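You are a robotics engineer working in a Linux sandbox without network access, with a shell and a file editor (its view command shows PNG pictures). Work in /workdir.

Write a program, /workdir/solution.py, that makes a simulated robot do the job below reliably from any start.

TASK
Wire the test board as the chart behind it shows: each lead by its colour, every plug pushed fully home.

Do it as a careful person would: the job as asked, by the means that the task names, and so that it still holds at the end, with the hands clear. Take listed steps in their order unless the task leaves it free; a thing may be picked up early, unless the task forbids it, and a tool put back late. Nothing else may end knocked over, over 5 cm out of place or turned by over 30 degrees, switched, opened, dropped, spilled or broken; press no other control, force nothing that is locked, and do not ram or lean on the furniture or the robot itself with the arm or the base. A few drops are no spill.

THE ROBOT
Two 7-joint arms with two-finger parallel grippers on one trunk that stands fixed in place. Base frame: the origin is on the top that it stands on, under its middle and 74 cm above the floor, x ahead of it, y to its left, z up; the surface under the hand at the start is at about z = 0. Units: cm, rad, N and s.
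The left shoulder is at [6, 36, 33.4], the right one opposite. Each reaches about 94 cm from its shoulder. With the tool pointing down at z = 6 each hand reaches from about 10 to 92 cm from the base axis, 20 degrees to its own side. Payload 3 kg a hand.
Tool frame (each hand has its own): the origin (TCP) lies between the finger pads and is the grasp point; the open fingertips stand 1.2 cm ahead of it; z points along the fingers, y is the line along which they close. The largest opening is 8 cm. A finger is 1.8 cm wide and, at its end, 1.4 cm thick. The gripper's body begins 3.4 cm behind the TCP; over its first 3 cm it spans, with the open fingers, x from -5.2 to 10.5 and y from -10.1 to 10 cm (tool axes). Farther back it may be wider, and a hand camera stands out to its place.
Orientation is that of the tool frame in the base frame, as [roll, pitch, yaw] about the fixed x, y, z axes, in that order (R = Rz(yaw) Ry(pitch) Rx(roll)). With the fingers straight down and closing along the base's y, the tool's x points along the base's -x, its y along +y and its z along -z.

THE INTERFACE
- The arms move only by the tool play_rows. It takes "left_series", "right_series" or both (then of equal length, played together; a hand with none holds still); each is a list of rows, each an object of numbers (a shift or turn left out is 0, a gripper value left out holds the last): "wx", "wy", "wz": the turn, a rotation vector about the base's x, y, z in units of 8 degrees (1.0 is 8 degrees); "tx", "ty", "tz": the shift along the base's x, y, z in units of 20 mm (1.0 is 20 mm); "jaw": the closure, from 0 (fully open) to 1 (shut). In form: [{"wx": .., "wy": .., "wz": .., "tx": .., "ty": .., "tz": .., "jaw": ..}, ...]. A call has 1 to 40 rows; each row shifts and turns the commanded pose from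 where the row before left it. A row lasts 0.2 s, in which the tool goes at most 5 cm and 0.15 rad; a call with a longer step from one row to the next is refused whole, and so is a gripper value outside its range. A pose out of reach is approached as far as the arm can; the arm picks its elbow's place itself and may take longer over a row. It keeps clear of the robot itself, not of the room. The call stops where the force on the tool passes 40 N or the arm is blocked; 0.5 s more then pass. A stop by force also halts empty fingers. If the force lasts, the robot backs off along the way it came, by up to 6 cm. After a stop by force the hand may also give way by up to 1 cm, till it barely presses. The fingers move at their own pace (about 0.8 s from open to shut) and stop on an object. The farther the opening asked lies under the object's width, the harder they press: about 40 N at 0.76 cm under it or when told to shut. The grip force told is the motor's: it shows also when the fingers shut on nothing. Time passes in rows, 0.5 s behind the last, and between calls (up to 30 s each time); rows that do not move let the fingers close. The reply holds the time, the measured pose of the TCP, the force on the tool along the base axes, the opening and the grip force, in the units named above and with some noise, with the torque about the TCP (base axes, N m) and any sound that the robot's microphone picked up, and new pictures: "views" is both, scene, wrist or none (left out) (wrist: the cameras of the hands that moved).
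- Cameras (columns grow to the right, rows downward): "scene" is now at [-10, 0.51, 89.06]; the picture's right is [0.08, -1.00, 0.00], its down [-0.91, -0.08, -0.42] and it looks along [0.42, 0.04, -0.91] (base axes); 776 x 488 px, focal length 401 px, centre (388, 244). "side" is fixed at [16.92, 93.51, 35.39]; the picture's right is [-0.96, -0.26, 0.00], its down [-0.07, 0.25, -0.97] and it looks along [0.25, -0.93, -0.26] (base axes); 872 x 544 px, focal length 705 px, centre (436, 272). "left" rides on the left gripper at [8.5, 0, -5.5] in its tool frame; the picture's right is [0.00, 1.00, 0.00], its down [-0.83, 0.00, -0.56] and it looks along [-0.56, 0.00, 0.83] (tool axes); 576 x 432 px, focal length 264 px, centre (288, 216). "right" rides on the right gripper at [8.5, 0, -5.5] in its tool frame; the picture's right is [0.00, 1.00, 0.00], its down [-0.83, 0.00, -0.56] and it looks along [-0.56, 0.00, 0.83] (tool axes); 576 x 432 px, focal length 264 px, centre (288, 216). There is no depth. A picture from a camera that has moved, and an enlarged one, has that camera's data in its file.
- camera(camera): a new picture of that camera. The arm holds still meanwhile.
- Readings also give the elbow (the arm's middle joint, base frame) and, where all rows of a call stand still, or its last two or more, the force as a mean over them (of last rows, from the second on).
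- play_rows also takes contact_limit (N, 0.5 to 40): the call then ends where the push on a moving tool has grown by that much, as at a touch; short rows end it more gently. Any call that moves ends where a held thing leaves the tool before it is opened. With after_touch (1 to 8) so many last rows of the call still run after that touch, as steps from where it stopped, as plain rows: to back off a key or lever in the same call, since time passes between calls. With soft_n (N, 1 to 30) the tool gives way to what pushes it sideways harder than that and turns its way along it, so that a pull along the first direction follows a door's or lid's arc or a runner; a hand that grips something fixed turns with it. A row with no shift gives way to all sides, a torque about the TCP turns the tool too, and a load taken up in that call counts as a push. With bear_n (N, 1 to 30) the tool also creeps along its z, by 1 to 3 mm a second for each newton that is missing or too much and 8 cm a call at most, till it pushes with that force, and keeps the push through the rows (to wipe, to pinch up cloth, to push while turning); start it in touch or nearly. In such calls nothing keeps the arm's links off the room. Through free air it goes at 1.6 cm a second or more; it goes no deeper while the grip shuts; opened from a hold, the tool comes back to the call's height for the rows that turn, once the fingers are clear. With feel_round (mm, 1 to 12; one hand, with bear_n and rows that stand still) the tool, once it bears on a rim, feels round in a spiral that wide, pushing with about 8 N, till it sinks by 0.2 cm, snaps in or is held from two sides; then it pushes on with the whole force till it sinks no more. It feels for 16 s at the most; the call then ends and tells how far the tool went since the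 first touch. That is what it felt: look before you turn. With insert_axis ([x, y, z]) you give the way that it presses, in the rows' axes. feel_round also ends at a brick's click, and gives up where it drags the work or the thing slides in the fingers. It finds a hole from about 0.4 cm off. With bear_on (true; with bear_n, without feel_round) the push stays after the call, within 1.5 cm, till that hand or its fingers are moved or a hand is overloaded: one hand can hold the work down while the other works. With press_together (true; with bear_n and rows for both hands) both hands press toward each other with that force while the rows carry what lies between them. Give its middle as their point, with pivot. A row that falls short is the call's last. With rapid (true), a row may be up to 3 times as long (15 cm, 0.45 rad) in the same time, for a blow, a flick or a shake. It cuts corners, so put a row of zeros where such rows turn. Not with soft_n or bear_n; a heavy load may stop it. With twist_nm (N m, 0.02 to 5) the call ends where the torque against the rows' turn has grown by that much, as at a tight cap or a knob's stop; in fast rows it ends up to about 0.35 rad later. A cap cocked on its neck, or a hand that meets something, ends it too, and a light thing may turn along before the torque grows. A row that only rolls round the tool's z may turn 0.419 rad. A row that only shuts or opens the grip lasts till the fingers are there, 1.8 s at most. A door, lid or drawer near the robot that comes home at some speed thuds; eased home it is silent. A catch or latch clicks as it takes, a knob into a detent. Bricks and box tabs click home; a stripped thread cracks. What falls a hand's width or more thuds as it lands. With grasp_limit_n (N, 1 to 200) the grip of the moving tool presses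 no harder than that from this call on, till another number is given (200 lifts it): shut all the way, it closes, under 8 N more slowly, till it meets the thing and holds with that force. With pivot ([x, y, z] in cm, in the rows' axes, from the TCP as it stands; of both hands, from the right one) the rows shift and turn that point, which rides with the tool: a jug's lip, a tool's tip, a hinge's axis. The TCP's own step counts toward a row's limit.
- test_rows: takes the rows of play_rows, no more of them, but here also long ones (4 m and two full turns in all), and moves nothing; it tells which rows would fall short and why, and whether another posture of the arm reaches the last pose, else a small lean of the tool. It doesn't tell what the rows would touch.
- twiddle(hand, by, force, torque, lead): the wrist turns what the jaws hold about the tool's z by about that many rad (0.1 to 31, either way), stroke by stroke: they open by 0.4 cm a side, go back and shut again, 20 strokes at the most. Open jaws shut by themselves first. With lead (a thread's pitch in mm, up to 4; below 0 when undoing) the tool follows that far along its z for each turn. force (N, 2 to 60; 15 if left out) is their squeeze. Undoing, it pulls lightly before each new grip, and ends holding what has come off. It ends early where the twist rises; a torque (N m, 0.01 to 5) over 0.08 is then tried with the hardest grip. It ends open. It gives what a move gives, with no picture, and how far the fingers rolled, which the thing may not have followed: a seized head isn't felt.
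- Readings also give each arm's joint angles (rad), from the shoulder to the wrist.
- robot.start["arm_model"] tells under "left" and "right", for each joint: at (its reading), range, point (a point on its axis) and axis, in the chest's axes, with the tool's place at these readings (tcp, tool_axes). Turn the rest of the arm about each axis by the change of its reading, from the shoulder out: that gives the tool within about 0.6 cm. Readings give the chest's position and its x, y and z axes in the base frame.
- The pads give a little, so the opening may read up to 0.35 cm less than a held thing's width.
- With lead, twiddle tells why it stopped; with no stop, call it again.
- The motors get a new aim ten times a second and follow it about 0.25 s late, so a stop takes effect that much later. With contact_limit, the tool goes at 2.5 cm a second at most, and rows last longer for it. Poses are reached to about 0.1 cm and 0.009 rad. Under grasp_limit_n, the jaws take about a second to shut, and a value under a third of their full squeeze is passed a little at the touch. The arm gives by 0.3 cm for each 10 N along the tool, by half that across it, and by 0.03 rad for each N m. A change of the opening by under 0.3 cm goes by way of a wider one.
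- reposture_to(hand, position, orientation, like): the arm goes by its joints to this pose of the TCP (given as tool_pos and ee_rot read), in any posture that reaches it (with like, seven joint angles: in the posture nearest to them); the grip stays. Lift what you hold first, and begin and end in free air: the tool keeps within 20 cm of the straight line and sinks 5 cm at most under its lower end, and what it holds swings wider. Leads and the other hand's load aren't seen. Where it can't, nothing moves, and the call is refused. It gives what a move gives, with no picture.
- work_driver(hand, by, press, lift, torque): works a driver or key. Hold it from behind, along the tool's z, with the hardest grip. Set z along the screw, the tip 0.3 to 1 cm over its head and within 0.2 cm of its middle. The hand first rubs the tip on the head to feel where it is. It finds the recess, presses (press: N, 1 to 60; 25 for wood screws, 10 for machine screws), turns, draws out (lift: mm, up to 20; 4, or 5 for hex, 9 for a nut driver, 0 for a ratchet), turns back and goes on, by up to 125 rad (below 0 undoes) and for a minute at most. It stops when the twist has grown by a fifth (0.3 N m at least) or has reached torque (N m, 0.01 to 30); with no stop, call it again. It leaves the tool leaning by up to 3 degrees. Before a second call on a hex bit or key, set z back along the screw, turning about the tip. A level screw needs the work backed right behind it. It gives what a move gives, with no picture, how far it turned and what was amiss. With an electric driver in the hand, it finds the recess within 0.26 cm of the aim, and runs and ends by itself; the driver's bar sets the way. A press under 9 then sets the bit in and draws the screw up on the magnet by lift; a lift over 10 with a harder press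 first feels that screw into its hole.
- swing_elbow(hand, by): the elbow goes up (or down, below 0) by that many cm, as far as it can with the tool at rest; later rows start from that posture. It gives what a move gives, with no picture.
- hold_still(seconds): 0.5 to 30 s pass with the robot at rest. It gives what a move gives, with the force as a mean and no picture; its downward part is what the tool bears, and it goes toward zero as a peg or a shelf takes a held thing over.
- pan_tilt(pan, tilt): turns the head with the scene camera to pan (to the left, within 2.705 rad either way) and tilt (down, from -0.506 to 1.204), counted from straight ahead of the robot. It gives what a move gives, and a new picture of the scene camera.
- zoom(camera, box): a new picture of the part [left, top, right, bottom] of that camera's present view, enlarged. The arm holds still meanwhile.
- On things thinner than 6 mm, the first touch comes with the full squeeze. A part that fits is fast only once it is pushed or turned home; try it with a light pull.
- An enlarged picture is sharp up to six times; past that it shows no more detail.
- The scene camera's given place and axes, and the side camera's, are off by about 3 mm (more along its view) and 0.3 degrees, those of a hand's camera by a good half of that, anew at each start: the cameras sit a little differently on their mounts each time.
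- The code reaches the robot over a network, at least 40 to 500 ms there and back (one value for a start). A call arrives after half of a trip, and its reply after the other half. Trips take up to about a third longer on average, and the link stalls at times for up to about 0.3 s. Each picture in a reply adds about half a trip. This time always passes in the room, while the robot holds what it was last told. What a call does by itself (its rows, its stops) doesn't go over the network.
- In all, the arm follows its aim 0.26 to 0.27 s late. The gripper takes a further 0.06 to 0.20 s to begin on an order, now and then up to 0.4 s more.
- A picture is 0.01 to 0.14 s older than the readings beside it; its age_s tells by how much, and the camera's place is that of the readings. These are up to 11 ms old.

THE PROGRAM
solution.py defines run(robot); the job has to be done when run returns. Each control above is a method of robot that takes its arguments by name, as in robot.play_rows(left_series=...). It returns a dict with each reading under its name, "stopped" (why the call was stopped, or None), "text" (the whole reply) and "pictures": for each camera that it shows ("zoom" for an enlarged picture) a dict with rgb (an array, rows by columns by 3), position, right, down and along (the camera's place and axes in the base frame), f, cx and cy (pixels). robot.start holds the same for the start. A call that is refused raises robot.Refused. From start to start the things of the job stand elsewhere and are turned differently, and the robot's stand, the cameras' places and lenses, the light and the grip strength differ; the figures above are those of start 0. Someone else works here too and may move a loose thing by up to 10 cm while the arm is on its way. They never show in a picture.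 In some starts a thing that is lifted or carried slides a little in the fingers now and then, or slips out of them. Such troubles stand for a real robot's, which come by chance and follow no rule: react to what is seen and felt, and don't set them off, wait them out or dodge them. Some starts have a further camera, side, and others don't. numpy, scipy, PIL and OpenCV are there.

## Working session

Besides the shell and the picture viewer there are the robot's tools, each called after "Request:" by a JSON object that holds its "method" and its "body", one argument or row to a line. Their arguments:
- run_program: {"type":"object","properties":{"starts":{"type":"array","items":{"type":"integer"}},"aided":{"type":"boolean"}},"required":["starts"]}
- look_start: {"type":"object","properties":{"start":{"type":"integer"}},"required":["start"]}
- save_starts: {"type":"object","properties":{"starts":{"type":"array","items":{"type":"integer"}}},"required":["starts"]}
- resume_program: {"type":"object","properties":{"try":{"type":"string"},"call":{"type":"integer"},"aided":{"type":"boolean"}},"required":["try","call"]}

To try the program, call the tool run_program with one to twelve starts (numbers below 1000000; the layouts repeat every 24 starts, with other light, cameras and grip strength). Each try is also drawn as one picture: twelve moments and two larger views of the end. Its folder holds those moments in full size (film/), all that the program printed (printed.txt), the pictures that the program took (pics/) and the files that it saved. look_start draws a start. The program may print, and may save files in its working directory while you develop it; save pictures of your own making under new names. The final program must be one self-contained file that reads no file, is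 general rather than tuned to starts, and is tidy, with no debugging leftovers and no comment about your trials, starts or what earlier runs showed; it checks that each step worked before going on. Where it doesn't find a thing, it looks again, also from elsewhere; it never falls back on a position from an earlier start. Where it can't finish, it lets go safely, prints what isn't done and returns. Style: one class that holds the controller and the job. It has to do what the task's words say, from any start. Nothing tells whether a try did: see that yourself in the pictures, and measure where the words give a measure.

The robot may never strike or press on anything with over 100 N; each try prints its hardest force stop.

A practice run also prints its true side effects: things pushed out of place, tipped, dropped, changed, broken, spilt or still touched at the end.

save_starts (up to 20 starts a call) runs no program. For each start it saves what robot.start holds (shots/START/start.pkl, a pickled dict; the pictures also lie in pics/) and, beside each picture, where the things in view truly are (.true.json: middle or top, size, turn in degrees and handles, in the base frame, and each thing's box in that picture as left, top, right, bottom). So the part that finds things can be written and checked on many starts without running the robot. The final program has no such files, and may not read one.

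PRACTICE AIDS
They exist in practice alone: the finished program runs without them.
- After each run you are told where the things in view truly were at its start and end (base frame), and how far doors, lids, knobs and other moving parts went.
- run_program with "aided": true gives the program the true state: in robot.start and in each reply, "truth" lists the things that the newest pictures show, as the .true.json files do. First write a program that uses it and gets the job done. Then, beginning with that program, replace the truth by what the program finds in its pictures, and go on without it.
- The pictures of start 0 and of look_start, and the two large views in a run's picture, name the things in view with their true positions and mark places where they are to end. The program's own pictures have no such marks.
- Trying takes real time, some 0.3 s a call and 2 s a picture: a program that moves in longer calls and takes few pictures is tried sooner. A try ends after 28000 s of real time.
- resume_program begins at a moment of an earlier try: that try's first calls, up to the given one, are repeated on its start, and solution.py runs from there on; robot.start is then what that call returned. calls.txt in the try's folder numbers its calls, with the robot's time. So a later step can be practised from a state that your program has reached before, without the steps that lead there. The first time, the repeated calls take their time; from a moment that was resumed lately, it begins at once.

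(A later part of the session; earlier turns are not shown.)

```bash
cd /workdir && sed -n 1,420p src/30_job.py
```

```text
# ---------------------------------------------------------------- the job

class Wiring:
    """The controller and the job. A step that fails raises RuntimeError and is tried anew."""

    def __init__(self, robot):
        self.robot, self.state = robot, robot.start
        self.postures, self.shades, self.mounts = {}, {hand: [] for hand in HANDS}, {}
        for hand in HANDS:
            pic, (position, axes) = robot.start["pictures"][hand], self.pose(hand)
            self.mounts[hand] = dict(pic, position=(pic["position"] - position) @ axes,
                                     **{key: pic[key] @ axes for key in ("right", "down", "along")})
        self.scene, self.scene_shift = None, np.zeros(3)
        self.origin, self.yaw, self.span = None, 0.0, None
        self.sockets, self.loops, self.zones, self.spots = [], {}, {}, None
        self.plugs, self.maps, self.sweeps, self.over = [], {}, {}, set()
        self.misses, self.shifted, self.doubtful = [], [], False

    # ------------------------------------------------------------ moving

    def pose(self, hand):
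        return (np.array(self.state[f"{hand}_tool_pos"]),
                Rotation.from_euler("xyz", self.state[f"{hand}_ee_rot"]).as_matrix())

    def rows(self, hand, waypoints, step, angle=0.13):
        """Rows that lead from the hand's pose through these poses in straight lines."""
        rows, (position, axes) = [], self.pose(hand)
        for target, target_axes in waypoints:
            shift, turn = target - position, Rotation.from_matrix(target_axes @ axes.T).as_rotvec()
            count = int(max(np.linalg.norm(shift) / step, np.linalg.norm(turn) / angle)) + 1
            rows += [dict(zip(ROW_KEYS, (np.r_[shift / 2, np.degrees(turn) / 8] / count).tolist()))] * count
            position, axes = target, target_axes
        return rows

    def play(self, hand, rows, **options):
        self.state = self.robot.play_rows(**{f"{hand}_series": rows}, **options)
        self.doubtful |= "pop" in self.state.get("heard", "")
        return self.state["stopped"]

    def move(self, hand, *waypoints, step=4.0, opening=None, **options):
        """Goes through the poses, and tells whether the hand got to the last."""
        rows = self.rows(hand, waypoints, step) + [{"tx": 0.0}]
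        if opening:
            rows[0] = dict(rows[0], jaw=1 - opening / 8)
        for first in range(0, len(rows), 40):
            if self.play(hand, rows[first:first + 40], **options):
                return False
        return np.linalg.norm(self.pose(hand)[0] - waypoints[-1][0]) < 0.8

    def flight(self, start, end):
        """A way between two poses that stays above the board."""
        return [(at_height(position, max(position[2], FLIGHT_Z)), axes) for position, axes in (start, end)] + [end]

    def fly(self, hand, position, axes, opening=None):
        if not self.move(hand, *self.flight(self.pose(hand), (position, axes)), opening=opening):
            raise RuntimeError(f"the {hand} hand fell short of its aim")

    def reaches(self, hand, *waypoints):
        rows = self.rows(hand, waypoints, np.inf, np.inf)
        return "fall short" not in self.robot.test_rows(**{f"{hand}_series": rows})["text"]

    def set_opening(self, hand, opening):
        self.play(hand, [{"jaw": 1 - opening / 8}])
        return self.state[f"{hand}_width"]

    def grips(self, hand, widths=(0.06, 8.0)):
        """Whether the fingers press on something of such a width."""
        return widths[0] < self.state[f"{hand}_width"] < widths[1] and self.state[f"{hand}_grip_force"] > 10

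    def park(self, hand):
        """Takes the hand out of the way of the head camera and the other arm, always in one posture."""
        place, axes = np.array(PARK[hand]), tool_axes(0.0)
        for tilt, back in ((0.0, 0.0), (-0.3, 0.0), (0.3, 5.0), (-0.3, 3.0)):
            here, present = self.pose(hand)
            if np.linalg.norm(here - place) > 2:
                self.move(hand, (np.array([here[0] - back, here[1], max(here[2], FLIGHT_Z)]), turned(0.0, tilt) @ present),
                          (np.array([40.0, here[1], max(here[2], 30.0)]), axes), (place, axes))
        joints = self.state[f"{hand}_joint angles"]
        posture = self.postures.setdefault(hand, joints)
        if self.pose(hand)[0][2] > 24 and np.abs(np.subtract(joints, posture)).max() > 0.5:
            self.state = self.robot.reposture_to(hand=hand, position=place.tolist(),
                                                 orientation=[np.pi, 0.0, np.pi], like=list(posture))

    # ------------------------------------------------------------ looking

    def zoom(self, camera, points):
        """An enlarged picture that just holds these points."""
        view, shift = self.scene, self.scene_shift
        if camera in HANDS:
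            mount, (position, axes), shift = self.mounts[camera], self.pose(camera), np.zeros(3)
            view = dict(mount, position=position + axes @ mount["position"],
                        **{key: axes @ mount[key] for key in ("right", "down", "along")})
        size, pixels = np.array(view["rgb"].shape[1::-1]), project(view, points - shift)
        half = size / 2 * np.clip((np.ptp(pixels, axis=0) / size).max(), 1 / 6, 1)
        middle = np.clip((pixels.min(0) + pixels.max(0)) / 2, half, size - half)
        box = np.clip([middle - half, middle + half], 0, size).ravel().tolist()
        pic = self.robot.zoom(camera=camera, box=box)["pictures"]["zoom"]
        return dict(pic, position=pic["position"] + shift)

    def from_board(self, points):
        """Depth behind the board's front, distance to the left and height."""
        return (points - self.origin) @ turned(self.yaw)

    def at_board(self, place, depth=0.0, across=0.0, up=0.0):
        return place + turned(self.yaw) @ (depth, across, up)

    def read_task(self):
        """Finds the sockets by their labels, and in the chart the colour that belongs to each."""
        for pan, tilt in ((0.0, 1.05), (0.12, 0.95), (-0.12, 1.12), (0.0, 1.0)):
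            self.state = self.robot.pan_tilt(pan=pan, tilt=tilt)
            self.scene = self.state["pictures"]["scene"]
            labels = self.find_labels(20 * pan)
            if len(labels) < 2:
                continue
            middle = np.mean([labels[0].place, labels[-1].place], 0) * (1, 1, 0)
            rows = read_chart(self.zoom("scene", middle + lattice((8, 26), (-29, 29), 14.0)))
            if len(rows) != len(TINTS) or {row.colour for row in rows} != set(TINTS):
                continue
            matches = np.array([[same_word(word, label.word) for label in labels]
                                for row in rows for word in row.words])
            words, chosen = linear_sum_assignment(-matches)
            if len(words) == len(matches) and matches[words, chosen].min() > 0.35:
                self.lay_out([(rows[word // 2].colour, labels[label].place)
                              for word, label in zip(words, chosen)])
                return
        raise RuntimeError("the chart could not be matched with the board's labels")

    def find_labels(self, offset):
        """The row of labels on top of the devices, from left to right."""
        labels = []
        for y in np.array([37.5, 12.5, -12.5, -37.5]) + offset:
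            middle = np.array([46.0, y, 0.0])
            pic = self.zoom("scene", middle + lattice((-9, 9), (-17, 17), DEVICE_TOP))
            labels += [label for label in read_labels(pic, middle)
                       if all(np.linalg.norm(label.place - known.place) > 1.5 for known in labels)]
        row_x = np.median([label.place[0] for label in labels] or [0])
        return sorted((label for label in labels if abs(label.place[0] - row_x) < 3),
                      key=lambda label: -label.place[1])

    def lay_out(self, labelled):
        """Sets up the board's frame and its sockets from the places of their labels."""
        places = np.array([place for _, place in labelled])
        self.yaw = -np.arctan(np.polyfit(places[:, 1], places[:, 0], 1)[0])
        self.origin = at_height(self.at_board(places.mean(0), -LABEL_DEPTH), 0.0)
        across = self.from_board(places)[:, 1]
        self.span = (across.min() - 5.0, across.max() + 6.0)
        self.sockets = [SimpleNamespace(colour=colour, across=y, shape=None, seen={}, wired_by=None, home=False)
                        for (colour, _), y in zip(labelled, across)]
        self.sockets.sort(key=lambda socket: -socket.across)

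    def place_of(self, socket):
        return self.at_board(self.origin, 0.0, socket.across, SOCKET_Z)

    def align_cameras(self):
        """Corrects the head camera's place by a socket that a hand's camera has measured."""
        socket = min(self.sockets, key=lambda socket: abs(socket.across))
        hand = HANDS[int(self.place_of(socket)[1] > 0)]
        self.scene_shift = at_height(self.measure(hand, socket) - self.place_of(socket), 0.0)
        self.origin = self.origin + self.scene_shift
        for colour in COLOURS:
            left, right = (self.plug_in(socket) for socket in self.sockets if socket.colour == colour)
            loop = cable_shapes(left.centre[None], self.yaw, right, 1)[0]
            self.loops[colour] = np.array([self.at_board(left.centre, 4), *loop, self.at_board(right.centre, 4)])
            self.zones[colour] = distance_map(self.loops[colour], True)
        spots = lattice(self.origin[0] + np.arange(-24.5, -6, 1.5), np.arange(MAP_Y[0] + 7, MAP_Y[1] - 6, 1.5), BODY[2])
        self.spots = spots[np.min([strain(hand, spots, tool_axes(self.yaw, LEAN)) for hand in HANDS], 0) < 6]

    def plug_in(self, socket):
        return SimpleNamespace(colour=socket.colour, centre=self.at_board(self.place_of(socket), -BODY[0]), yaw=self.yaw)

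    def on_map(self, points):
        """Where points above the table show on the head camera's map."""
        eye = self.scene["position"]
        return eye + (points - eye) * (eye[2] - 0.7) / (eye[2] - points[..., 2:])

    def measure(self, hand, socket):
        """Where a socket's mouth is, as this hand's camera sees it from two sides."""
        guess, axes = self.place_of(socket), tool_axes(self.yaw, LEAN)
        homeward = 1 if hand == "left" else -1
        for height, sides in ((5.0, (4.0, -4.0)), (4.0, (2.5, -2.5)), (5.0, (7.0, 0.0)), (6.5, (3.0, -3.0)), (4.0, (8.0, 2.0))):
            poses = [(self.at_board(guess, -4.5, homeward * side, height), axes) for side in sides]
            if hand in socket.seen or not self.reaches(hand, *self.flight(self.pose(hand), poses[0]), poses[1]):
                continue
            self.fly(hand, *poses[0], opening=8.0)
            pics = [self.zoom(hand, guess + cube(2.6))]
            self.move(hand, poses[1])
            pics.append(self.zoom(hand, guess + cube(2.6)))
            sights = {shape: [find_outline(pic, guess, self.yaw, shape, 1.4) for pic in pics]
                      for shape in OUTLINE}
            shape = max(sights, key=lambda shape: min(contrast for _, contrast in sights[shape]))
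            place, miss = triangulate(pics, [pixel for pixel, _ in sights[shape]])
            if miss < 0.08 and (np.abs(place - guess) < (1.6, 1.4, 0.6)).all():
                socket.seen[hand], socket.shape = place, shape
        if hand not in socket.seen:
            raise RuntimeError(f"a socket for the {socket.colour} lead was not found")
        return socket.seen[hand]

    def open_sockets(self, colour):
        return [socket for socket in self.sockets if socket.colour == colour and not socket.wired_by]

    def loops_on(self, plug):
        """Where wired leads lie on a loose plug or its cable: their colour, and how far behind its middle."""
        return [(colour, back) for colour, back in plug.covers if not self.open_sockets(colour)]

    def hooked(self, colour, other):
        """Whether each of two leads crosses over the other."""
        return {(colour, other), (other, colour)} <= self.over

    def survey(self):
        """Maps the cables and the loose plugs from the head camera."""
        for hand in HANDS:
            self.park(hand)
        pics = [self.zoom("scene", lattice((10, 52), (-3 * side, 60 * side))) for side in (1, -1)]
        self.read_table([(pic, pic["rgb"].shape[0]) for pic in pics], table_shade(self.scene))

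    def read_table(self, views, shade):
        """Finds the loose plugs, the socket that each is meant for, and the leads that lie on its cable."""
        depth, across, _ = np.moveaxis(self.from_board(map_points(0.0)), -1, 0)
        covered = (depth > -PLANK_LIP) & (across > self.span[0] - 0.5) & (across < self.span[1] + 0.5)
        self.maps, self.plugs = colour_maps(views, shade, covered), []
        wired = [self.plug_in(socket) for socket in self.sockets if socket.wired_by]
        for plug in wired:
            plug.centre = self.on_map(plug.centre)
        for colour, mask in self.maps.items():
            found = [plug for plug in find_plugs(mask, colour) if all(
                other.colour != colour or np.linalg.norm(plug.centre - other.centre) > 3 for other in wired)]
            wanted = len(self.open_sockets(colour))
            self.doubtful |= wanted < min(2, sum(plug.score > 1.1 for plug in found))
            self.plugs += self.pair_off(found[:wanted], [socket for socket in self.sockets if socket.colour == colour])
        for plug in self.plugs + wired:
            plug.cable, plug.yaws = trace_cable(self.maps, plug, 19.0)
            plug.line = np.r_[plug.centre + np.outer(np.arange(2.5, -1.5, -0.5), heading(plug.yaw)), plug.cable]
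            plug.covers, plug.pins = [], []
        self.over = set()
        for upper, lower in permutations(self.plugs + wired, 2):
            for upper_back, lower_back in crossings(self.maps, upper, lower) if upper.colour != lower.colour else ():
                upper.pins.append((lower, upper_back))
                lower.covers.append((upper.colour, lower_back))
                self.over.add((upper.colour, lower.colour))
        self.map_sweeps()

    def map_sweeps(self):
        """Maps how far each place is from each loose plug with its cable, and from each lead's way to the board."""
        for plug in self.plugs:
            outline = np.array([(2.6, 0, 0), (-1.4, 0, 0), (-1.4, 0.7, 0), (1.4, 0.7, 0), (1.4, -0.7, 0), (-1.4, -0.7, 0)])
            plug.distances = distance_map([*plug.centre + outline @ turned(plug.yaw).T, *plug.cable])
        for colour, loop in self.loops.items():
            points = np.concatenate([loop] + [plug.line for plug in self.plugs if plug.colour == colour])
            self.sweeps[colour] = distance_map(cv2.convexHull(points[:, :2].astype(np.float32))[:, 0], True)

    def pair_off(self, plugs, sockets):
        """Gives a lead's loose plugs the sockets that keep it from crossing itself, and each its partner."""
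        if len(plugs) == 2:
            leftward = np.cross(UP, heading(plugs[0].yaw) + heading(plugs[1].yaw))
            plugs.sort(key=lambda plug: -plug.centre @ leftward)
            ends = list(plugs)
        else:
            ends = [self.plug_in(socket) if socket.wired_by else None for socket in sockets]
            for plug in plugs:
                ends[min((0, 1), key=lambda end: (bool(ends[end]), np.linalg.norm(self.place_of(sockets[end]) - plug.centre)))] = plug
        for plug in plugs:
            end = int(plug is ends[1])
            plug.socket, plug.side, plug.partner = sockets[end], 1 - 2 * end, ends[1 - end]
        return plugs

    def search(self):
        """Maps the table anew from the hands' cameras, for plugs that the head camera missed."""
        views = []
        for hand, y in (("left", -26.0), ("left", 0.0), ("right", 26.0)):
            self.park(OTHER[hand])
            self.fly(hand, np.array([31.0, y, 25.0]), tool_axes(0.0), opening=8.0)
            views.append((self.robot.camera(camera=hand)["pictures"][hand], 280))
        self.park("right")
        self.read_table(views, table_shade(views[1][0]))

    def refine(self, hand, plug):
        """Corrects a lying plug's place by the camera of the hand above it."""
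        lift = np.mean([socket.seen[hand][2] - SOCKET_Z for socket in self.sockets if hand in socket.seen] or [0])
        pic = self.zoom(hand, plug.centre + cube(3.5))
        self.shades[hand].append(usual_shade(pic["rgb"][::4, ::4]))

        def poses(values):
            return plug.centre + lift * UP + values[:, :2] @ turned(plug.yaw).T[:2], turned(plug.yaw + values[:, 2])

        fit = fit_plug(pic, np.median(self.shades[hand], 0), plug.colour, poses, (0.5, 0.5, 0.08))
        if fit.score < 0.4 or np.linalg.norm(fit.values[:2]) > 1.6:
            raise RuntimeError(f"the {plug.colour} plug is no longer where it was")
        # The bright metal tip of a white plug can pass for part of its body.
        excess = max(0.0, fit.values[0] - 0.1) * (plug.colour == "white")
        return SimpleNamespace(centre=fit.centre - excess * heading(plug.yaw), yaw=plug.yaw + fit.values[2])

    def find_in_hand(self, hand, colour, held):
        """The held plug's centre and axes in the tool's frame, starting from what was last known."""
        position, axes = self.pose(hand)
        centre, plug_axes = position + axes @ held.centre, axes @ held.axes
        pic = self.zoom(hand, centre + cube(3.2))

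        def poses(values):
            return centre + values[:, :3] @ plug_axes.T, plug_axes @ turned(0.0, values[:, 3])

        fit = fit_plug(pic, np.median(self.shades[hand], 0), colour, poses, (0.35, 0.2, 0.3, 0.18))
        if fit.score < 0.4:
            raise RuntimeError(f"the {colour} plug was not seen clearly in the fingers")
        return SimpleNamespace(centre=(fit.centre - position) @ axes, axes=axes.T @ fit.axes)

    def gap_at(self, socket):
        """How far the plug in this socket stands out of it; None if it isn't seen there from any side."""
        hand = socket.wired_by
        home = self.at_board(socket.seen[hand], -BODY[0])

        def poses(values):
            return home + values @ turned(self.yaw).T, turned(np.full(len(values), self.yaw))

        for aside in (0.0, 3.0, -3.0):
            self.fly(hand, self.at_board(home, -2.0, aside, 7.0), tool_axes(self.yaw, LEAN), opening=8.0)
            pic = self.zoom(hand, home + cube(2.6))
            fit = fit_plug(pic, np.median(self.shades[hand], 0), socket.colour, poses, (0.5, 0.08, 0.01))
            if fit.score > 0.4:
                return -fit.values[0]
        return None

    # ------------------------------------------------------------ planning

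    def headroom(self, points):
        """The least height of these points over the table, the board and the plugs in it."""
        depth, across, height = self.from_board(points).T
        beside = (across < self.span[0] - 0.5) | (across > self.span[1] + 0.5)
        floor = np.select([beside, depth > 1.2, depth > -0.4, depth > -PLANK_LIP - 0.3],
                          [0.0, KNOB_TOP + 0.3, DEVICE_TOP + 0.2, PLANK_TOP + 0.2], 0.0)
        for socket in self.sockets:
            if socket.wired_by:
                over = (np.abs(across - socket.across) < BODY[1] + 0.4) & (depth > -BODY[0] - BOOT_END - 0.5)
                floor = np.where(over, np.maximum(floor, SOCKET_Z + BODY[2] + 0.2), floor)
        return (height - floor).min()

    def plugs_under(self, spots, but):
        """Whether any loose plug but this one lies under these spots."""
        for plug in self.plugs:
            along, across, _ = ((spots - plug.centre) @ turned(plug.yaw)).T
            half = np.where(np.abs(along) < BODY[0] + 0.1, BODY[1], np.where(along > 0, 0.6, 0.35))
            if plug is not but and ((np.abs(along) < 2.8) & (np.abs(across) < half + 0.1)).any():
                return True
        return False

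    def cables_under(self, spots, but):
        """The share of these spots with a cable on the table, and with one that hangs from the sockets."""
        raised = self.on_map(at_height(spots, np.interp(self.from_board(spots)[:, :1], (-15, -6), (0.7, SOCKET_Z))))
        wired = {socket.colour for socket in self.sockets if socket.wired_by}
        shares = []
        for points, colours in ((spots, COLOURS), (raised, wired)):
            apart = nearest(but.distances, points[:, None])
            shares.append(sum((sample(self.maps[colour], map_pixels(points)[None])
                               * (apart > (0.55 if colour == but.colour else 0.2))).mean() for colour in colours))
        return shares

    def grip_on(self, hand, plug, grips):
        """The least awkward of these grips for this hand; None if it has room for none."""
        best = None
        for cost, skew, lean, back, slack in grips:
            if best and cost >= best.cost:
                break
            on_body = back < BODY[0]
            grip = grip_pose(plug, SimpleNamespace(skew=skew, lean=lean, back=back, slack=slack, clear=0.2 + 0.1 * on_body))
            cost += strain(hand, grip.position, grip.axes)
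            if best and cost >= best.cost:
                continue
            spots = at_height(grip.position, 0.0) + finger_prints(grip.opening) @ turned(grip.yaw).T
            if self.headroom(grip.position + hand_points(grip.opening) @ grip.axes.T) < 0 or self.plugs_under(spots, plug):
                continue
            lying, hanging = self.cables_under(spots, plug)
            grip.cost = cost + (0.5 * (lying > 0.01) + 2 * lying if on_body else 30 * lying) + 3 * (hanging > 0.015) + 40 * hanging
            grip.clear += 0.25 * (on_body and lying > 0.01)
            if not best or grip.cost < best.cost:
                best = grip
        return best and grip_pose(plug, best)

    def trapped(self, colour, centres, yaw, cables):
        """How far this lead's loop, once wired, lies on a plug at these centres or on its cable: about 1 if it does.

        Near the board the loop hangs high enough to keep the fingers from a plug beside it.
        """
        zone, ends = self.zones[colour], centres[:, None] + np.outer((-BOOT_END, 2.6), heading(yaw))
        high = ramp(self.from_board(centres)[:, 0], -9.0, -5.0)
        apart = np.minimum(nearest(zone, centres[:, None]) - 1.8 - 1.2 * high, nearest(zone, ends))
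        return np.maximum((1 + 0.3 * high) * ramp(apart, 1.4, 0.0), 0.8 * ramp(nearest(zone, cables), 0.5, -1.5))

    def upset(self, plug, partners):
        """How much wiring this plug would cross its partner at each of these places, swing it round, or drag it.

        A partner near the board is dragged under the leads that hang from the sockets on its way.
        """
        places = self.from_board(partners)
        back, across, _ = (self.from_board(self.plug_in(plug.socket).centre) - places).T
        distance = np.hypot(back, across)
        swing = ramp(distance, 13, 29) * (0.9 + 0.03 * back)
        passed = [plug.side * (socket.across - places[:, 1]) for socket in self.sockets if socket.wired_by]
        under = np.any([(0 < ahead) & (ahead < 12) for ahead in passed], 0) * ramp(places[:, 0], -15, -10)
        return (12 * ramp(plug.side * across, 4, -1) + 7 * ramp(swing, 1.0, 1.65) + 10 * ramp(distance + 0.4 * back, 42, 52)
                + 8 * under * ramp(distance, 18, 26))

    def harms(self, plug, centres, yaw, cables, pins):
        """For each loose plug: what wiring it would risk with this one at each of these centres.

        A plug under a wired loop is trapped; one on the lead's way, or on its cable, is dragged along.
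        """
        harms = np.zeros((len(centres), len(self.plugs)))
        for index, other in enumerate(self.plugs):
            if other is plug.partner:
                harms[:, index] = self.upset(other, centres)
            elif other is not plug:
                swept, pinned = ramp(nearest(self.sweeps[other.colour], centres[:, None]), 2.0, 0.5), pins[other.colour]
                by_partner = any(lower.colour == other.colour for lower, _ in getattr(plug.partner, "pins", ()))
                harms[:, index] = (14 * self.trapped(other.colour, centres, yaw, cables) + 2.5 * swept + 5 * pinned
                                   + 8 * swept * np.maximum(pinned, by_partner) + 4 * ramp(np.linalg.norm(centres - other.centre, axis=1), 5.0, 3.5))
        return harms

    def spread(self, plug, places, partners):
        """What counts against a plug lying too near its partner, on the wrong side of it or too far from it."""
```

```bash
cd /workdir && sed -n 421,830p src/30_job.py
```

```text
        apart = self.from_board(places) - self.from_board(partners)
        return 12 * ramp(plug.side * apart[..., 1], 7.0, 2.0) + 12 * ramp(np.linalg.norm(apart, axis=-1), 22.0, 32.0)

    def prospects(self, plug):
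        """For each spot on the table and each loose plug: the cost of laying this one there and wiring that one."""
        spots, axes = self.spots, tool_axes(self.yaw, LEAN)
        cables = cable_shapes(spots, self.yaw, plug.partner, plug.side)[:, :17]
        lines = np.concatenate([spots[:, None] + np.outer(np.arange(-2, 3), heading(self.yaw)), cables], 1)
        way = np.linalg.norm(spots - plug.centre, axis=1)
        costs = (1 + 0.03 * way + 6 * ramp(way, 4.5, 2.5) + ramp(self.from_board(spots)[:, 0], -19, -27)
                 + 0.2 * self.shifted.count(plug.colour) ** 2 + np.min([strain(hand, spots, axes) for hand in HANDS], 0)
                 + 4.5 * len({colour for colour, _ in plug.covers if self.open_sockets(colour)}))
        pins = dict.fromkeys(COLOURS, 0.0)
        for other in self.plugs:
            if other is not plug:
                costs += 6 * ramp(np.linalg.norm((spots - other.centre) @ turned(self.yaw) / (1.4, 1, 1), axis=1), 5.5, 3.5)
            if other.colour != plug.colour:
                costs += 3 * ramp(nearest(other.distances, spots[:, None]), 2.5, 0.8)
                pins[other.colour] = np.maximum(pins[other.colour], ramp(nearest(other.distances, lines), 1.6, 0.6))
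        for colour in set(COLOURS) - {plug.colour}:
            costs += 2 * pins[colour] + 0.8 * self.trapped(colour, spots, self.yaw, cables)
            if not self.open_sockets(colour):
                costs += 7 * self.trapped(colour, spots, self.yaw, spots[:, None])
        harms = self.harms(plug, spots, self.yaw, cables, pins)
        harms[:, self.rank(plug)] = 0.3 + np.min([strain(hand, spots, axes) + strain(hand, self.before(plug.socket), axes)
                                                  for hand in HANDS], 0)
        return costs[:, None] + harms

    def rank(self, plug):
        return [other is plug for other in self.plugs].index(True)

    def before(self, socket):
        """About where the TCP is as it pushes a plug into this socket."""
        return self.at_board(self.place_of(socket), -2.0, 0.0, 0.8)

    def snags(self, way):
        """What counts against a move that would hook the plug's lead round the wired loops that lie on it."""
        costs, across = [0.0], way.plug.socket.across
        for colour, back in self.loops_on(way.plug):
            left, right = (socket.across for socket in self.sockets if socket.colour == colour)
            if way.kind == self.wire and back > 3.5:
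                costs.append(1.5 + 10 * ramp(max(across - left, right - across), 0.0, 8.0))
            elif way.kind != self.wire and self.hooked(colour, way.plug.colour):
                costs.append(22.0)
            elif way.grip.back < max(back + 1.5, BODY[0]):
                costs.append(9.0)
        return max(costs)

    def hook_to_undo(self):
        """Of two leads that are hooked together, the plug that is nearest to where its cable crosses over the other.

        Tells how far behind it that is, the plug, and the other lead's plug on that side.
        """
        hooks = []
        for plug, other in permutations(self.plugs, 2):
            free = min((back for _, back in plug.covers), default=np.inf)
            backs = [back for lower, back in plug.pins if lower is other and back < free]
            if len(backs) % 2 and self.hooked(plug.colour, other.colour) and self.shifted.count(plug.colour) < 3:
                hooks.append((backs[0], plug, other))
        return min(hooks, key=lambda hook: hook[0], default=(0.0, None, None))

    def tangles(self, way):
        """For each spot: what counts against laying a plug across a lead that lies on its own, which hooks the two.

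        Where they are hooked already, laying it back across the other lead undoes that, and comes first.
        """
        costs, (back, upper, lower) = 0.0, self.hook_to_undo()
        for other in self.plugs:
            if (other.colour, way.plug.colour) in self.over:
                beyond = -np.sign(leftward(other.line, way.plug.centre[None])) * leftward(other.line, self.spots)
                undoes = way.plug is upper and other is lower and way.grip.back < max(back, BODY[0])
                costs += -30 * ramp(beyond, 2.0, 4.0) if undoes else 14 * ramp(beyond, -2.5, 0.0)
        return costs

    def work_out(self, way):
        """Finds the grip for a way to move a plug, and its cost for each place where it may end."""
        behind_loops = [grip for grip in way.grips if all(grip[3] >= back + 1.5 for _, back in self.loops_on(way.plug))]
        way.grip, way.costs = self.grip_on(way.hand, way.plug, behind_loops) or self.grip_on(way.hand, way.plug, way.grips), np.inf
        if way.grip:
            way.axes = tool_axes(self.yaw, way.grip.lean)
            way.ends = (self.before(way.plug.socket)[None] if way.kind == self.wire else
                        at_height(self.at_board(self.spots, -way.grip.back), way.grip.position[2]))
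            way.costs = way.grip.cost + strain(way.hand, way.ends, way.axes) + self.snags(way)
            if way.kind != self.wire:
                way.costs += self.tangles(way)
            for miss in self.misses:
                if miss.plug.socket is way.plug.socket and (miss.kind == self.draw_aside) == (way.kind == self.draw_aside):
                    alike = 1.0 + (miss.kind == way.kind) + (miss.hand == way.hand)
                    moved = np.linalg.norm(miss.plug.centre - way.plug.centre) + 4 * abs(wrap(miss.plug.yaw - way.plug.yaw))
                    way.costs += alike * (1.4 if moved < 3.5 else 0.3)
        return way

    def best_way(self, ways, gain):
        """The move to make now, judged by all that it then takes to wire one more plug with the least harm."""
        ways = [way for way in ways if way.grip]
        stays = np.concatenate([plug.harms for plug in self.plugs]) + 12 * np.eye(len(self.plugs))
        moves = np.full((len(self.plugs), len(self.spots), len(self.plugs)), np.inf)
        for way in ways:
            index = self.rank(way.plug)
            if way.kind == self.wire:
                stays[index, index] = min(stays[index, index], way.costs[0])
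            else:
                moves[index] = np.minimum(moves[index], way.costs[:, None] + way.plug.prospects)
        # A lead stays as it is, or has one plug moved, or one and then the other.
        sequels, present, least = {}, {}, {}
        for index, plug in enumerate(self.plugs):
            present[plug.colour] = sum(row for row, other in zip(stays, self.plugs) if other.colour == plug.colour)
            sequels[index] = self.spread(plug, self.spots, plug.partner.centre)[:, None] if plug.partner else np.inf
            if plug.partner and len(self.open_sockets(plug.colour)) == 2:
                pairs, mate = self.spread(plug, self.spots[:, None], self.spots), self.rank(plug.partner)
                sequels[index] = sequels[index] + np.minimum((pairs[..., None] + moves[mate]).min(1), stays[mate])
            least[plug.colour] = np.minimum(least.get(plug.colour, present[plug.colour]), (moves[index] + sequels[index]).min(0))
        urgency = np.array([8.0 * (len(self.open_sockets(plug.colour)) == 1) - 6.0 * (not plug.partner) for plug in self.plugs])
        for way in ways:
            index, colour = self.rank(way.plug), way.plug.colour
            if way.kind == self.wire:
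                totals = way.costs + np.delete(stays[:, index], index).sum() - urgency[index]
            else:
                plans = way.costs[:, None] + way.plug.prospects + sequels[index]
                plans[plans > present[colour] - gain] = np.inf
                totals = (plans + sum(least.values()) - least[colour] - urgency).min(1) + 0.1 * way.costs
            way.end, way.cost = (way.ends[np.argmin(totals)], way.axes), totals.min()
        return min((way for way in ways if way.cost < np.inf), key=lambda way: way.cost, default=None)

    def decide(self):
        """The best move that the arms can make: to wire a plug or to lay one aside. None if there is none."""
        ways = []
        for plug in self.plugs:
            pins = {colour: any(lower.colour == colour for lower, _ in plug.pins) for colour in COLOURS}
            plug.harms, kinds = self.harms(plug, plug.centre[None], plug.yaw, plug.cable[None], pins), [(self.wire, WIRING_GRIPS)]
            if self.loops_on(plug):
                plug.harms += 6.0 * np.array([other is plug.partner for other in self.plugs])
            if plug.partner:
                plug.prospects = self.prospects(plug)
                kinds += [(self.shift, BODY_GRIPS), (self.draw_aside, CABLE_GRIPS)]
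            ways += [self.work_out(SimpleNamespace(plug=plug, hand=hand, kind=kind, grips=grips))
                     for hand, (kind, grips) in product(HANDS, kinds)]
        for _ in range(40):
            way = self.best_way(ways, 0.3) or self.best_way(ways, -30.0)
            if not way or self.feasible(way):
                return way
            if way.kind != self.wire and self.reaches(way.hand, *self.approach(way)):
                way.costs[np.linalg.norm(way.ends - way.end[0], axis=1) < 3] = np.inf
            else:
                way.grips = [grip for grip in way.grips if abs(grip[1] - way.grip.skew) > 0.2 or abs(grip[2] - way.grip.lean) > 0.15]
                self.work_out(way)
        return None

    def approach(self, way):
        grip = way.grip
        return self.flight(self.pose(way.hand), (grip.position + 8 * UP, grip.axes)) + [(grip.position, grip.axes)]

    def feasible(self, way):
        """Whether the arm can make this whole move from where it is; settles how high it carries the plug."""
        approach = self.approach(way)
        for way.height in (HIGH_Z, CARRY_Z)[way.kind != self.wire or bool(way.plug.covers):]:
            poses = self.carry_way(way, approach[-1], way.end)
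            clear = way.kind == self.wire or all(self.headroom(position + hand_points(3.0) @ axes.T) > 0
                                                 for position, axes in (poses[0], poses[-1]))
            if clear and self.reaches(way.hand, *approach, *poses):
                return True
        return False

    # ------------------------------------------------------------ handling

    def hover(self, choice):
        hand, grip = choice.hand, choice.grip
        self.fly(hand, grip.position + 8 * UP, grip.axes, opening=grip.opening)
        if not self.feasible(choice):
            raise RuntimeError(f"the {hand} arm has too little room to carry the {choice.plug.colour} plug")

    def close_on(self, choice, widths):
        """Lowers the fingers round a plug or its cable and shuts them; they should stop between these widths."""
        hand, grip, colour = choice.hand, choice.grip, choice.plug.colour
        self.move(hand, (at_height(grip.position, CARRY_Z), grip.axes))
        self.move(hand, (grip.position, grip.axes), step=0.5, contact_limit=6.0)
        if self.pose(hand)[0][2] > grip.position[2] + 0.6:
            self.let_go(hand, grip.opening)
            raise RuntimeError(f"the fingers met something beside the {colour} lead")
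        width = self.set_opening(hand, 0.0)
        if not self.grips(hand, widths):
            self.let_go(hand, grip.opening)
            raise RuntimeError(f"the fingers closed to {width} cm on the {colour} lead")

    def pick(self, choice):
        """Takes a plug off the table, and tells how it sits in the tool's frame."""
        self.hover(choice)
        plug = self.refine(choice.hand, choice.plug)
        grip = grip_pose(plug, choice.grip)
        self.close_on(choice, (ON_SIDE[0], HELD_WIDTH[1]))
        position, axes = self.pose(choice.hand)
        return SimpleNamespace(centre=(plug.centre - position) @ axes * (1, 0, 1), axes=tool_axes(0.0, grip.lean).T)

    def holding_pose(self, held, centre):
        """The tool's pose that puts the held plug there, level and facing the board."""
        axes = turned(self.yaw) @ held.axes.T
        return centre - axes @ held.centre, axes

    def carry_way(self, choice, start, end):
        """A way between two poses that keeps a held plug clear of the board and the plugs in it.

        It leads as high as the choice asks and the cable allows, so that the cable passes over other leads.
        A plug held by its cable is first drawn out backward from under whatever lies on it.
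        """
        plug, grip, way = choice.plug, choice.grip, []
        if choice.kind == self.draw_aside:
            pull = 3.0 + max([0.0, self.from_board(plug.centre)[0] + 10.0]
                             + [back for _, back in self.loops_on(plug) if back < grip.back])
            start = (start[0] + pull * (0.25 * UP - heading(grip.yaw - grip.skew)), start[1])
            way.append(start)
        partner = plug.partner.centre if plug.partner else end[0]
        slack = max(SLACK, np.linalg.norm(end[0] - partner) + 1.0)
        first, last = (self.at_board(position, min(0.0, -8.0 - self.from_board(position)[0])) for position, _ in (start, end))
        halfway = Rotation.from_matrix([start[1], end[1]]).mean().as_matrix()
        for position, axes in (start, (first, start[1]), ((first + last) / 2, halfway), (last, end[1])):
            height = partner[2] + np.sqrt(max(0.0, slack ** 2 - np.sum((position - partner)[:2] ** 2)))
            way.append((at_height(position, np.clip(height, CARRY_Z, choice.height)), axes))
        return [*way, (at_height(end[0], CARRY_Z - 0.8), end[1]), end]

    def carry(self, choice, end):
        hand = choice.hand
        arrived = self.move(hand, *self.carry_way(choice, self.pose(hand), end), step=1.5, contact_limit=GENTLE)
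        if not self.grips(hand):
            raise RuntimeError(f"the {choice.plug.colour} plug slipped out of the fingers")
        if not arrived:
            raise RuntimeError(f"the {choice.plug.colour} lead was held back on its way")

    def insert(self, hand, socket, held):
        """Lines the plug up with its socket and pushes it home; tells whether it was heard to snap in."""
        mouth, tip = socket.seen[hand], BODY[0] + TIP_LENGTH[socket.shape]
        for reach in (3.0, 4.0, 5.0):
            held = self.find_in_hand(hand, socket.colour, held)
            lean = np.arcsin(held.axes[2, 0])
            if not 0.05 < lean < 0.8:
                raise RuntimeError(f"the {socket.colour} plug has turned in the fingers")
            self.move(hand, self.holding_pose(held, self.at_board(mouth, -tip - 0.35)), step=0.5, contact_limit=8.0)
            self.play(hand, [{"tx": 0.0}] * 3, bear_n=18.0, feel_round=reach, insert_axis=heading(self.yaw).tolist())
            position, axes = self.pose(hand)
            gap = (mouth - position - axes @ held.centre) @ heading(self.yaw) - BODY[0]
            snapped = "snap" in self.state.get("heard", "")
            if self.grips(hand, (1.0, 2.0)) and gap < 0.6:
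                return snapped
            self.move(hand, self.holding_pose(held, self.at_board(mouth, -tip - 2.0)), step=0.5)
            if not self.grips(hand, (1.0, 2.0)):
                raise RuntimeError("the plug slipped out of the fingers")
        raise RuntimeError(f"the {socket.colour} plug did not go in")

    def release(self, hand):
        """Opens just enough to clear the plug, and draws the fingers out upward."""
        self.set_opening(hand, 2.05)
        position, axes = self.pose(hand)
        self.move(hand, (self.at_board(position, -0.4, 0.0, 2.6), axes), step=1.0)
        self.let_go(hand, 3.0)

    def let_go(self, hand, opening):
        """Opens, rises a little and opens wide, so that nothing stays jammed in the fingers; then rises gently."""
        position, axes = self.pose(hand)
        self.set_opening(hand, opening)
        for wider in (2.5, 5.0):
            self.move(hand, (position + 1.5 * UP, axes), step=0.5, contact_limit=GENTLE)
            self.set_opening(hand, min(8.0, opening + wider))
            if self.move(hand, (at_height(position, FLIGHT_Z), axes), step=1.0, contact_limit=GENTLE):
                return

    def put_down(self, choice):
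        """Lowers the held plug onto the table. One that is on its side gets room to roll upright."""
        position, axes = self.pose(choice.hand)
        height = choice.grip.position[2] + 2.0 * self.grips(choice.hand, ON_SIDE)
        self.move(choice.hand, (at_height(position, height), axes), step=0.5, contact_limit=GENTLE)
        self.let_go(choice.hand, 3.2)

    def put_back(self, choice):
        """Takes a held plug back to where it lay, as far as its lead allows.

        One that is on its side is laid down at a new angle, which changes the twist in its cable.
        """
        hand, grip, end_axes = choice.hand, choice.grip, choice.grip.axes
        if self.grips(hand, ON_SIDE):
            outward = choice.plug.side * wrap(grip.yaw - self.yaw)
            end_axes = tool_axes(self.yaw + choice.plug.side * (1.3 if -0.6 < outward < 0.6 else -0.9 * (outward > 0)), grip.lean)
        position, axes = self.pose(hand)
        backed = self.at_board(position, min(0.0, -6.0 - self.from_board(position)[0]))
        self.move(hand, (backed, axes), (at_height(backed, CARRY_Z), axes), (at_height(grip.position, CARRY_Z), end_axes),
                  step=1.0, contact_limit=GENTLE)
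        self.put_down(choice)

    def wire(self, choice):
        hand, socket = choice.hand, choice.plug.socket
        mouth = self.measure(hand, socket)
        held = self.pick(choice)
        if not self.grips(hand, HELD_WIDTH):
            raise RuntimeError(f"the {socket.colour} plug lay on its side")
        self.carry(choice, self.holding_pose(held, self.at_board(mouth, -BODY[0] - TIP_LENGTH[socket.shape] - 2.0)))
        snapped = self.insert(hand, socket, held)
        self.release(hand)
        socket.wired_by = hand
        if not snapped:
            self.secure(socket)

    def shift(self, choice):
        """Lays a plug aside, out of the way of the lead that is to be wired next."""
        self.pick(choice)
        self.lay_down(choice)

    def draw_aside(self, choice):
        """Lays aside a plug that no hand can take as it lies, by its cable."""
        self.hover(choice)
        self.close_on(choice, (0.06, 0.9))
        self.lay_down(choice)

    def lay_down(self, choice):
        self.shifted.append(choice.plug.colour)
        self.carry(choice, (choice.end[0] + 2 * UP, choice.end[1]))
        self.put_down(choice)

    def press_home(self, socket, gap):
        """Pushes a plug that stands out of its socket, with the fingers astride its boot."""
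        hand, axes = socket.wired_by, tool_axes(self.yaw, LEAN)
        behind = self.at_board(socket.seen[hand], -gap - 2 * BODY[0] - 2.4, 0.0, 0.8)
        self.move(hand, (behind + 3 * UP, axes), opening=2.0)
        if self.move(hand, (behind, axes), step=0.5, contact_limit=GENTLE):
            self.set_opening(hand, 1.05)
            self.move(hand, (self.at_board(behind, 0.9), axes), step=0.5, contact_limit=5.0)
            self.play(hand, [{"tx": 0.0}] * 3, bear_n=22.0, feel_round=1.0, insert_axis=heading(self.yaw).tolist())
        position, axes = self.pose(hand)
        self.move(hand, (self.at_board(position, -0.5), axes), (self.at_board(position, -0.5, 0.0, 3.0), axes), step=1.0)

    def secure(self, socket):
        """Looks whether a plug is home and pushes it if not. If it is gone, its socket counts as open."""
        for allowed, pushes_left in ((0.13, 2), (0.17, 1), (0.17, 0)):
            gap = self.gap_at(socket)
            socket.home = gap is not None and gap < allowed
            if gap is None:
                socket.wired_by = None
            if gap is None or socket.home or not pushes_left:
                return
            self.press_home(socket, gap)
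            self.doubtful |= gap > 0.17

    def check(self):
        """Goes over every plug in the board; again if one had come loose, since pushing it may draw on others."""
        for _ in range(3):
            self.doubtful = False
            for hand in HANDS:
                self.park(OTHER[hand])
                for socket in self.sockets:
                    if socket.wired_by == hand:
                        self.secure(socket)
            if not self.doubtful:
                return

    def step(self):
        """Does the next thing that the table calls for."""
        self.survey()
        if self.doubtful:
            self.check()
            self.survey()
        if len(self.plugs) < sum(not socket.wired_by for socket in self.sockets):
            self.search()
        choice = self.plugs and self.decide()
        if not choice:
            return False
        self.misses.append(choice)
        try:
            choice.kind(choice)
        except RuntimeError:
            if self.grips(choice.hand):
                self.put_back(choice)
            raise
        self.misses.pop()
        return True

    def wire_all(self):
        for hand in HANDS:
            self.park(hand)
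        self.read_task()
        self.align_cameras()
        stalls = 0
        for _ in range(40):
            try:
                if not all(socket.wired_by for socket in self.sockets):
                    stalls = 0 if self.step() else stalls + 1
                if all(socket.wired_by for socket in self.sockets):
                    self.check()
            except (RuntimeError, self.robot.Refused) as setback:
                print(f"Trying again: {setback}.")
            if stalls == 2 or all(socket.wired_by for socket in self.sockets):
                break
        if not all(socket.wired_by for socket in self.sockets):
            self.check()

    def run(self):
        try:
            self.wire_all()
        except (RuntimeError, self.robot.Refused) as trouble:
            print(f"Giving up: {trouble}.")
        for hand in HANDS:
            if self.grips(hand):
                self.let_go(hand, 2.6)
            self.park(hand)
        undone = [f"a {socket.colour} plug is not home" for socket in self.sockets if not socket.home]
        if undone or not self.sockets:
            print(f"Not done: {'; '.join(undone) or 'no lead is wired'}.")


def run(robot):
    Wiring(robot).run()
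```

```bash
cd /workdir && cat src/90_dev.py; cat act.sh lg.sh; awk 'length>120{print FILENAME": "FNR": "length}' src/10_head.py src/20_vision.py src/30_job.py; python -m pyflakes solution.py 2>&1 | head
```

```text
# ================= dev hooks
import pickle as _pk, time as _tm, traceback as _tb
np.set_printoptions(precision=2, suppress=True, linewidth=200)
_LOG = open("log.txt", "w"); _JL = open("joints.txt", "w"); _D = SimpleNamespace(calls=0, truth=None, fits=[], w=None, n=0, texts=[])
def _log(*a):
    print(f"[{_D.calls}]", *a, file=_LOG, flush=True)
def _fmt(v):
    if isinstance(v, SimpleNamespace):
        return "{" + " ".join(f"{k}={_fmt(x)}" for k, x in vars(v).items() if k not in ("axes", "seen", "word", "score", "shape", "wired_by", "position", "cost")) + "}"
    if isinstance(v, (float, np.floating)): return f"{v:.2f}"
    if isinstance(v, (list, tuple)): return "(" + " ".join(_fmt(x) for x in v) + ")"
    if isinstance(v, np.ndarray) and v.ndim > 1: return "M"
    return str(v)
class _Robot:
    def __init__(s, r):
        s.r, s.start, s.Refused = r, r.start, r.Refused
    def __getattr__(s, name):
        f = getattr(s.r, name)
        def g(**k):
            try:
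                out = f(**k)
            except s.r.Refused as e:
                _log("REFUSED", name, e); raise
            _D.calls += 1
            if out.get("truth"): _D.truth = out["truth"]
            if name in ("play_rows", "reposture_to") and (out.get("stopped") or out.get("heard") or name != "play_rows"):
                h = "left" if "left_series" in k or k.get("hand") == "left" else "right"
                _log("   ", name, h, out[h + "_tool_pos"], out[h + "_contact_force"], out[h + "_width"], (out.get("stopped") or "").split(": ")[-1][:60], out.get("heard", ""), out.get(f"the {h} tool went since the first touch", ""))
            if name == "play_rows":
                h = "left" if "left_series" in k else "right"
                print(_D.calls, h[0], out[h + "_tool_pos"], out[h + "_joint angles"], out[h + "_contact_force"], out[h + "_width"], file=_JL, flush=True)
            if name == "test_rows" and "short" in out["text"]: _log("   ", out["text"][:200])
            return out
        return g
def _wrap(name, before=False):
    f = getattr(Wiring, name)
    def g(self, *a, **k):
        if before: _log(">", name, _fmt(a))
        try:
            out = f(self, *a, **k)
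        except RuntimeError as e:
            _log("!", name, e); raise
        if not before: _log(name, _fmt(out))
        return out
    setattr(Wiring, name, g)
for _n in ("measure", "gap_at", "set_opening"): _wrap(_n)
def _ch_txt(c):
    p = c.plug
    t = f"{c.kind.__name__} {p.colour[0]}{'L' if p.side > 0 else 'R'}({p.centre[0]:.0f},{p.centre[1]:.0f}) {(c.hand or '-')[0]} {c.cost:.1f}"
    if c.kind.__name__ != "wire": t += f" ->({c.end[0][0]:.0f},{c.end[0][1]:.0f})"
    return t
def _act(name):
    f = getattr(Wiring, name)
    def g(self, c):
        _log(">", _ch_txt(c), f"sk{c.grip.skew:.2f} ln{c.grip.lean} bk{c.grip.back} sl{c.grip.slack} cl{c.grip.clear:.2f} g{c.grip.cost:.1f}{' lo' if name == 'wire' and c.height < 10 else ''}" if c.grip else "")
        try:
            f(self, c)
        except RuntimeError as e:
            _log("!", e); raise
    g.__name__ = name
    setattr(Wiring, name, g)
for _n in ("wire", "shift", "draw_aside"): _act(_n)
for _n in ("press_home", "search", "check"): _wrap(_n, True)
_fit = fit_plug
def fit_plug(pic, shade, colour, poses, spread):
    out = _fit(pic, shade, colour, poses, spread)
    _D.colour, _D.shade = colour, shade
    c, a = poses(np.zeros((1, len(spread))))
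    _D.fits.append(dict(call=_D.calls, centre0=c[0], axes0=a[0], centre=out.centre, axes=out.axes, score=out.score, n=len(spread), kind=_tb.extract_stack()[-2].name, colour=_D.colour, shade=_D.shade))
    _pk.dump(_D.fits, open("fits.pkl", "wb"))
    t = ""
    things = _D.truth.get("things", _D.truth) if isinstance(_D.truth, dict) else _D.truth
    P = [x for x in things or [] if x["name"] == _D.colour + " plug"]
    if P:
        x = min(P, key=lambda x: np.linalg.norm(out.centre - x["centre"]))
        t = f"err {out.centre + 0.15 * out.axes[:, 0] - x['centre']} tilt {x.get('tilt')} rise {np.degrees(np.arcsin(out.axes[2, 0])):.1f}"
    _log("   fit", out.values, f"{out.score:.2f}", t)
    return out
_ch = Wiring.decide
def _choices(self):
    _log("plugs", " ".join(f"{p.colour[0]}({p.centre[0]:.0f},{p.centre[1]:.0f},{np.degrees(p.yaw):.0f}{'|' + ''.join(c[0] + '%.0f' % b for c, b in p.covers) if p.covers else ''}{'?%.1f' % p.score if p.score < 1.1 else ''})" for p in self.plugs))
    m = self.maps
    im = np.stack([m["blue"] + m["white"], m["green"] + m["yellow"] + m["white"], m["red"] + m["yellow"] + m["white"]], -1)
    cv2.imwrite(f"map_{_D.calls:03d}.png", np.clip(im * 255, 0, 255).astype(np.uint8))
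    return _ch(self)
Wiring.decide = _choices
_step = Wiring.step
def _st(self):
    _pk.dump({k: v for k, v in vars(self).items() if k not in ("robot", "read_task", "align_cameras", "state", "misses", "maps", "plugs", "sweeps")} | dict(misses=[]), open(f"state_{_D.calls:03d}.pkl", "wb"))
    return _step(self)
Wiring.step = _st
def _resumed(robot):
    w = Wiring.__new__(Wiring)
    path = open("/workdir/resume.txt").read().strip()
    vars(w).update(_pk.load(open(path, "rb")))
    _D.calls = int(path[-7:-4])
    w.robot, w.state, w.plugs, w.sweeps = _Robot(robot), robot.start, [], {}
    w.read_task = w.align_cameras = lambda: None
    return w
def run(robot):
    w = Wiring(_Robot(robot)) if robot.start["time_s"] == 0 else _resumed(robot)
    try:
        w.run()
    finally:
        _log("end", w.state["time_s"], [s.wired_by and s.wired_by[0] for s in w.sockets])
        print("calls", _D.calls, "time", w.state["time_s"], "wired", sum(bool(s.wired_by) for s in w.sockets))
#!/bin/sh
# actions and setbacks of a run
grep -e "\] >" -e "\] !" -e "play_rows.*\(pop\|thud\|force\|left the\)" -e "gap_at" $1/log.txt | grep -v -e "gap_at -0" -e "gap_at 0.0" -e "no room" -e "changed by as much" | sed -e 's/ sk[-0-9.]*//; s/ ln[-0-9.]*//; s/ bk0[.0-9]*//; s/ sl[0-9.]*//; s/ cl[0-9.]*//; s/ g0.[0-9]//; s/  */ /g; s/] > /]/; s/shift //; s/wire /W/; s/draw_aside /~/; s/ ->/>/; s/! the /!/' | cut -c1-${2:-60} | tr '\n' ' '; echo
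#!/bin/sh
grep -v -e "] measure" -e "reposture" -e "set_opening 2.0" -e "set_opening 1.9" -e "set_opening 1.6" -e "sank and bears.*snap" $1/log.txt | sed -e 's/colour=//g; s/centre=//g; s/ *opening=[0-9.]*//; s/  */ /g' | cut -c1-${2:-170}
src/20_vision.py: 318: 124
src/30_job.py: 78: 123
src/30_job.py: 171: 121
src/30_job.py: 182: 128
src/30_job.py: 247: 123
src/30_job.py: 262: 134
src/30_job.py: 365: 124
src/30_job.py: 370: 123
src/30_job.py: 373: 131
src/30_job.py: 400: 124
src/30_job.py: 416: 149
src/30_job.py: 436: 124
src/30_job.py: 445: 122
src/30_job.py: 498: 131
src/30_job.py: 507: 123
src/30_job.py: 509: 124
src/30_job.py: 532: 129
src/30_job.py: 533: 128
src/30_job.py: 550: 130
src/30_job.py: 565: 133
src/30_job.py: 633: 126
src/30_job.py: 700: 130
src/30_job.py: 703: 122
src/30_job.py: 746: 121
python3.13: No module named pyflakes
```

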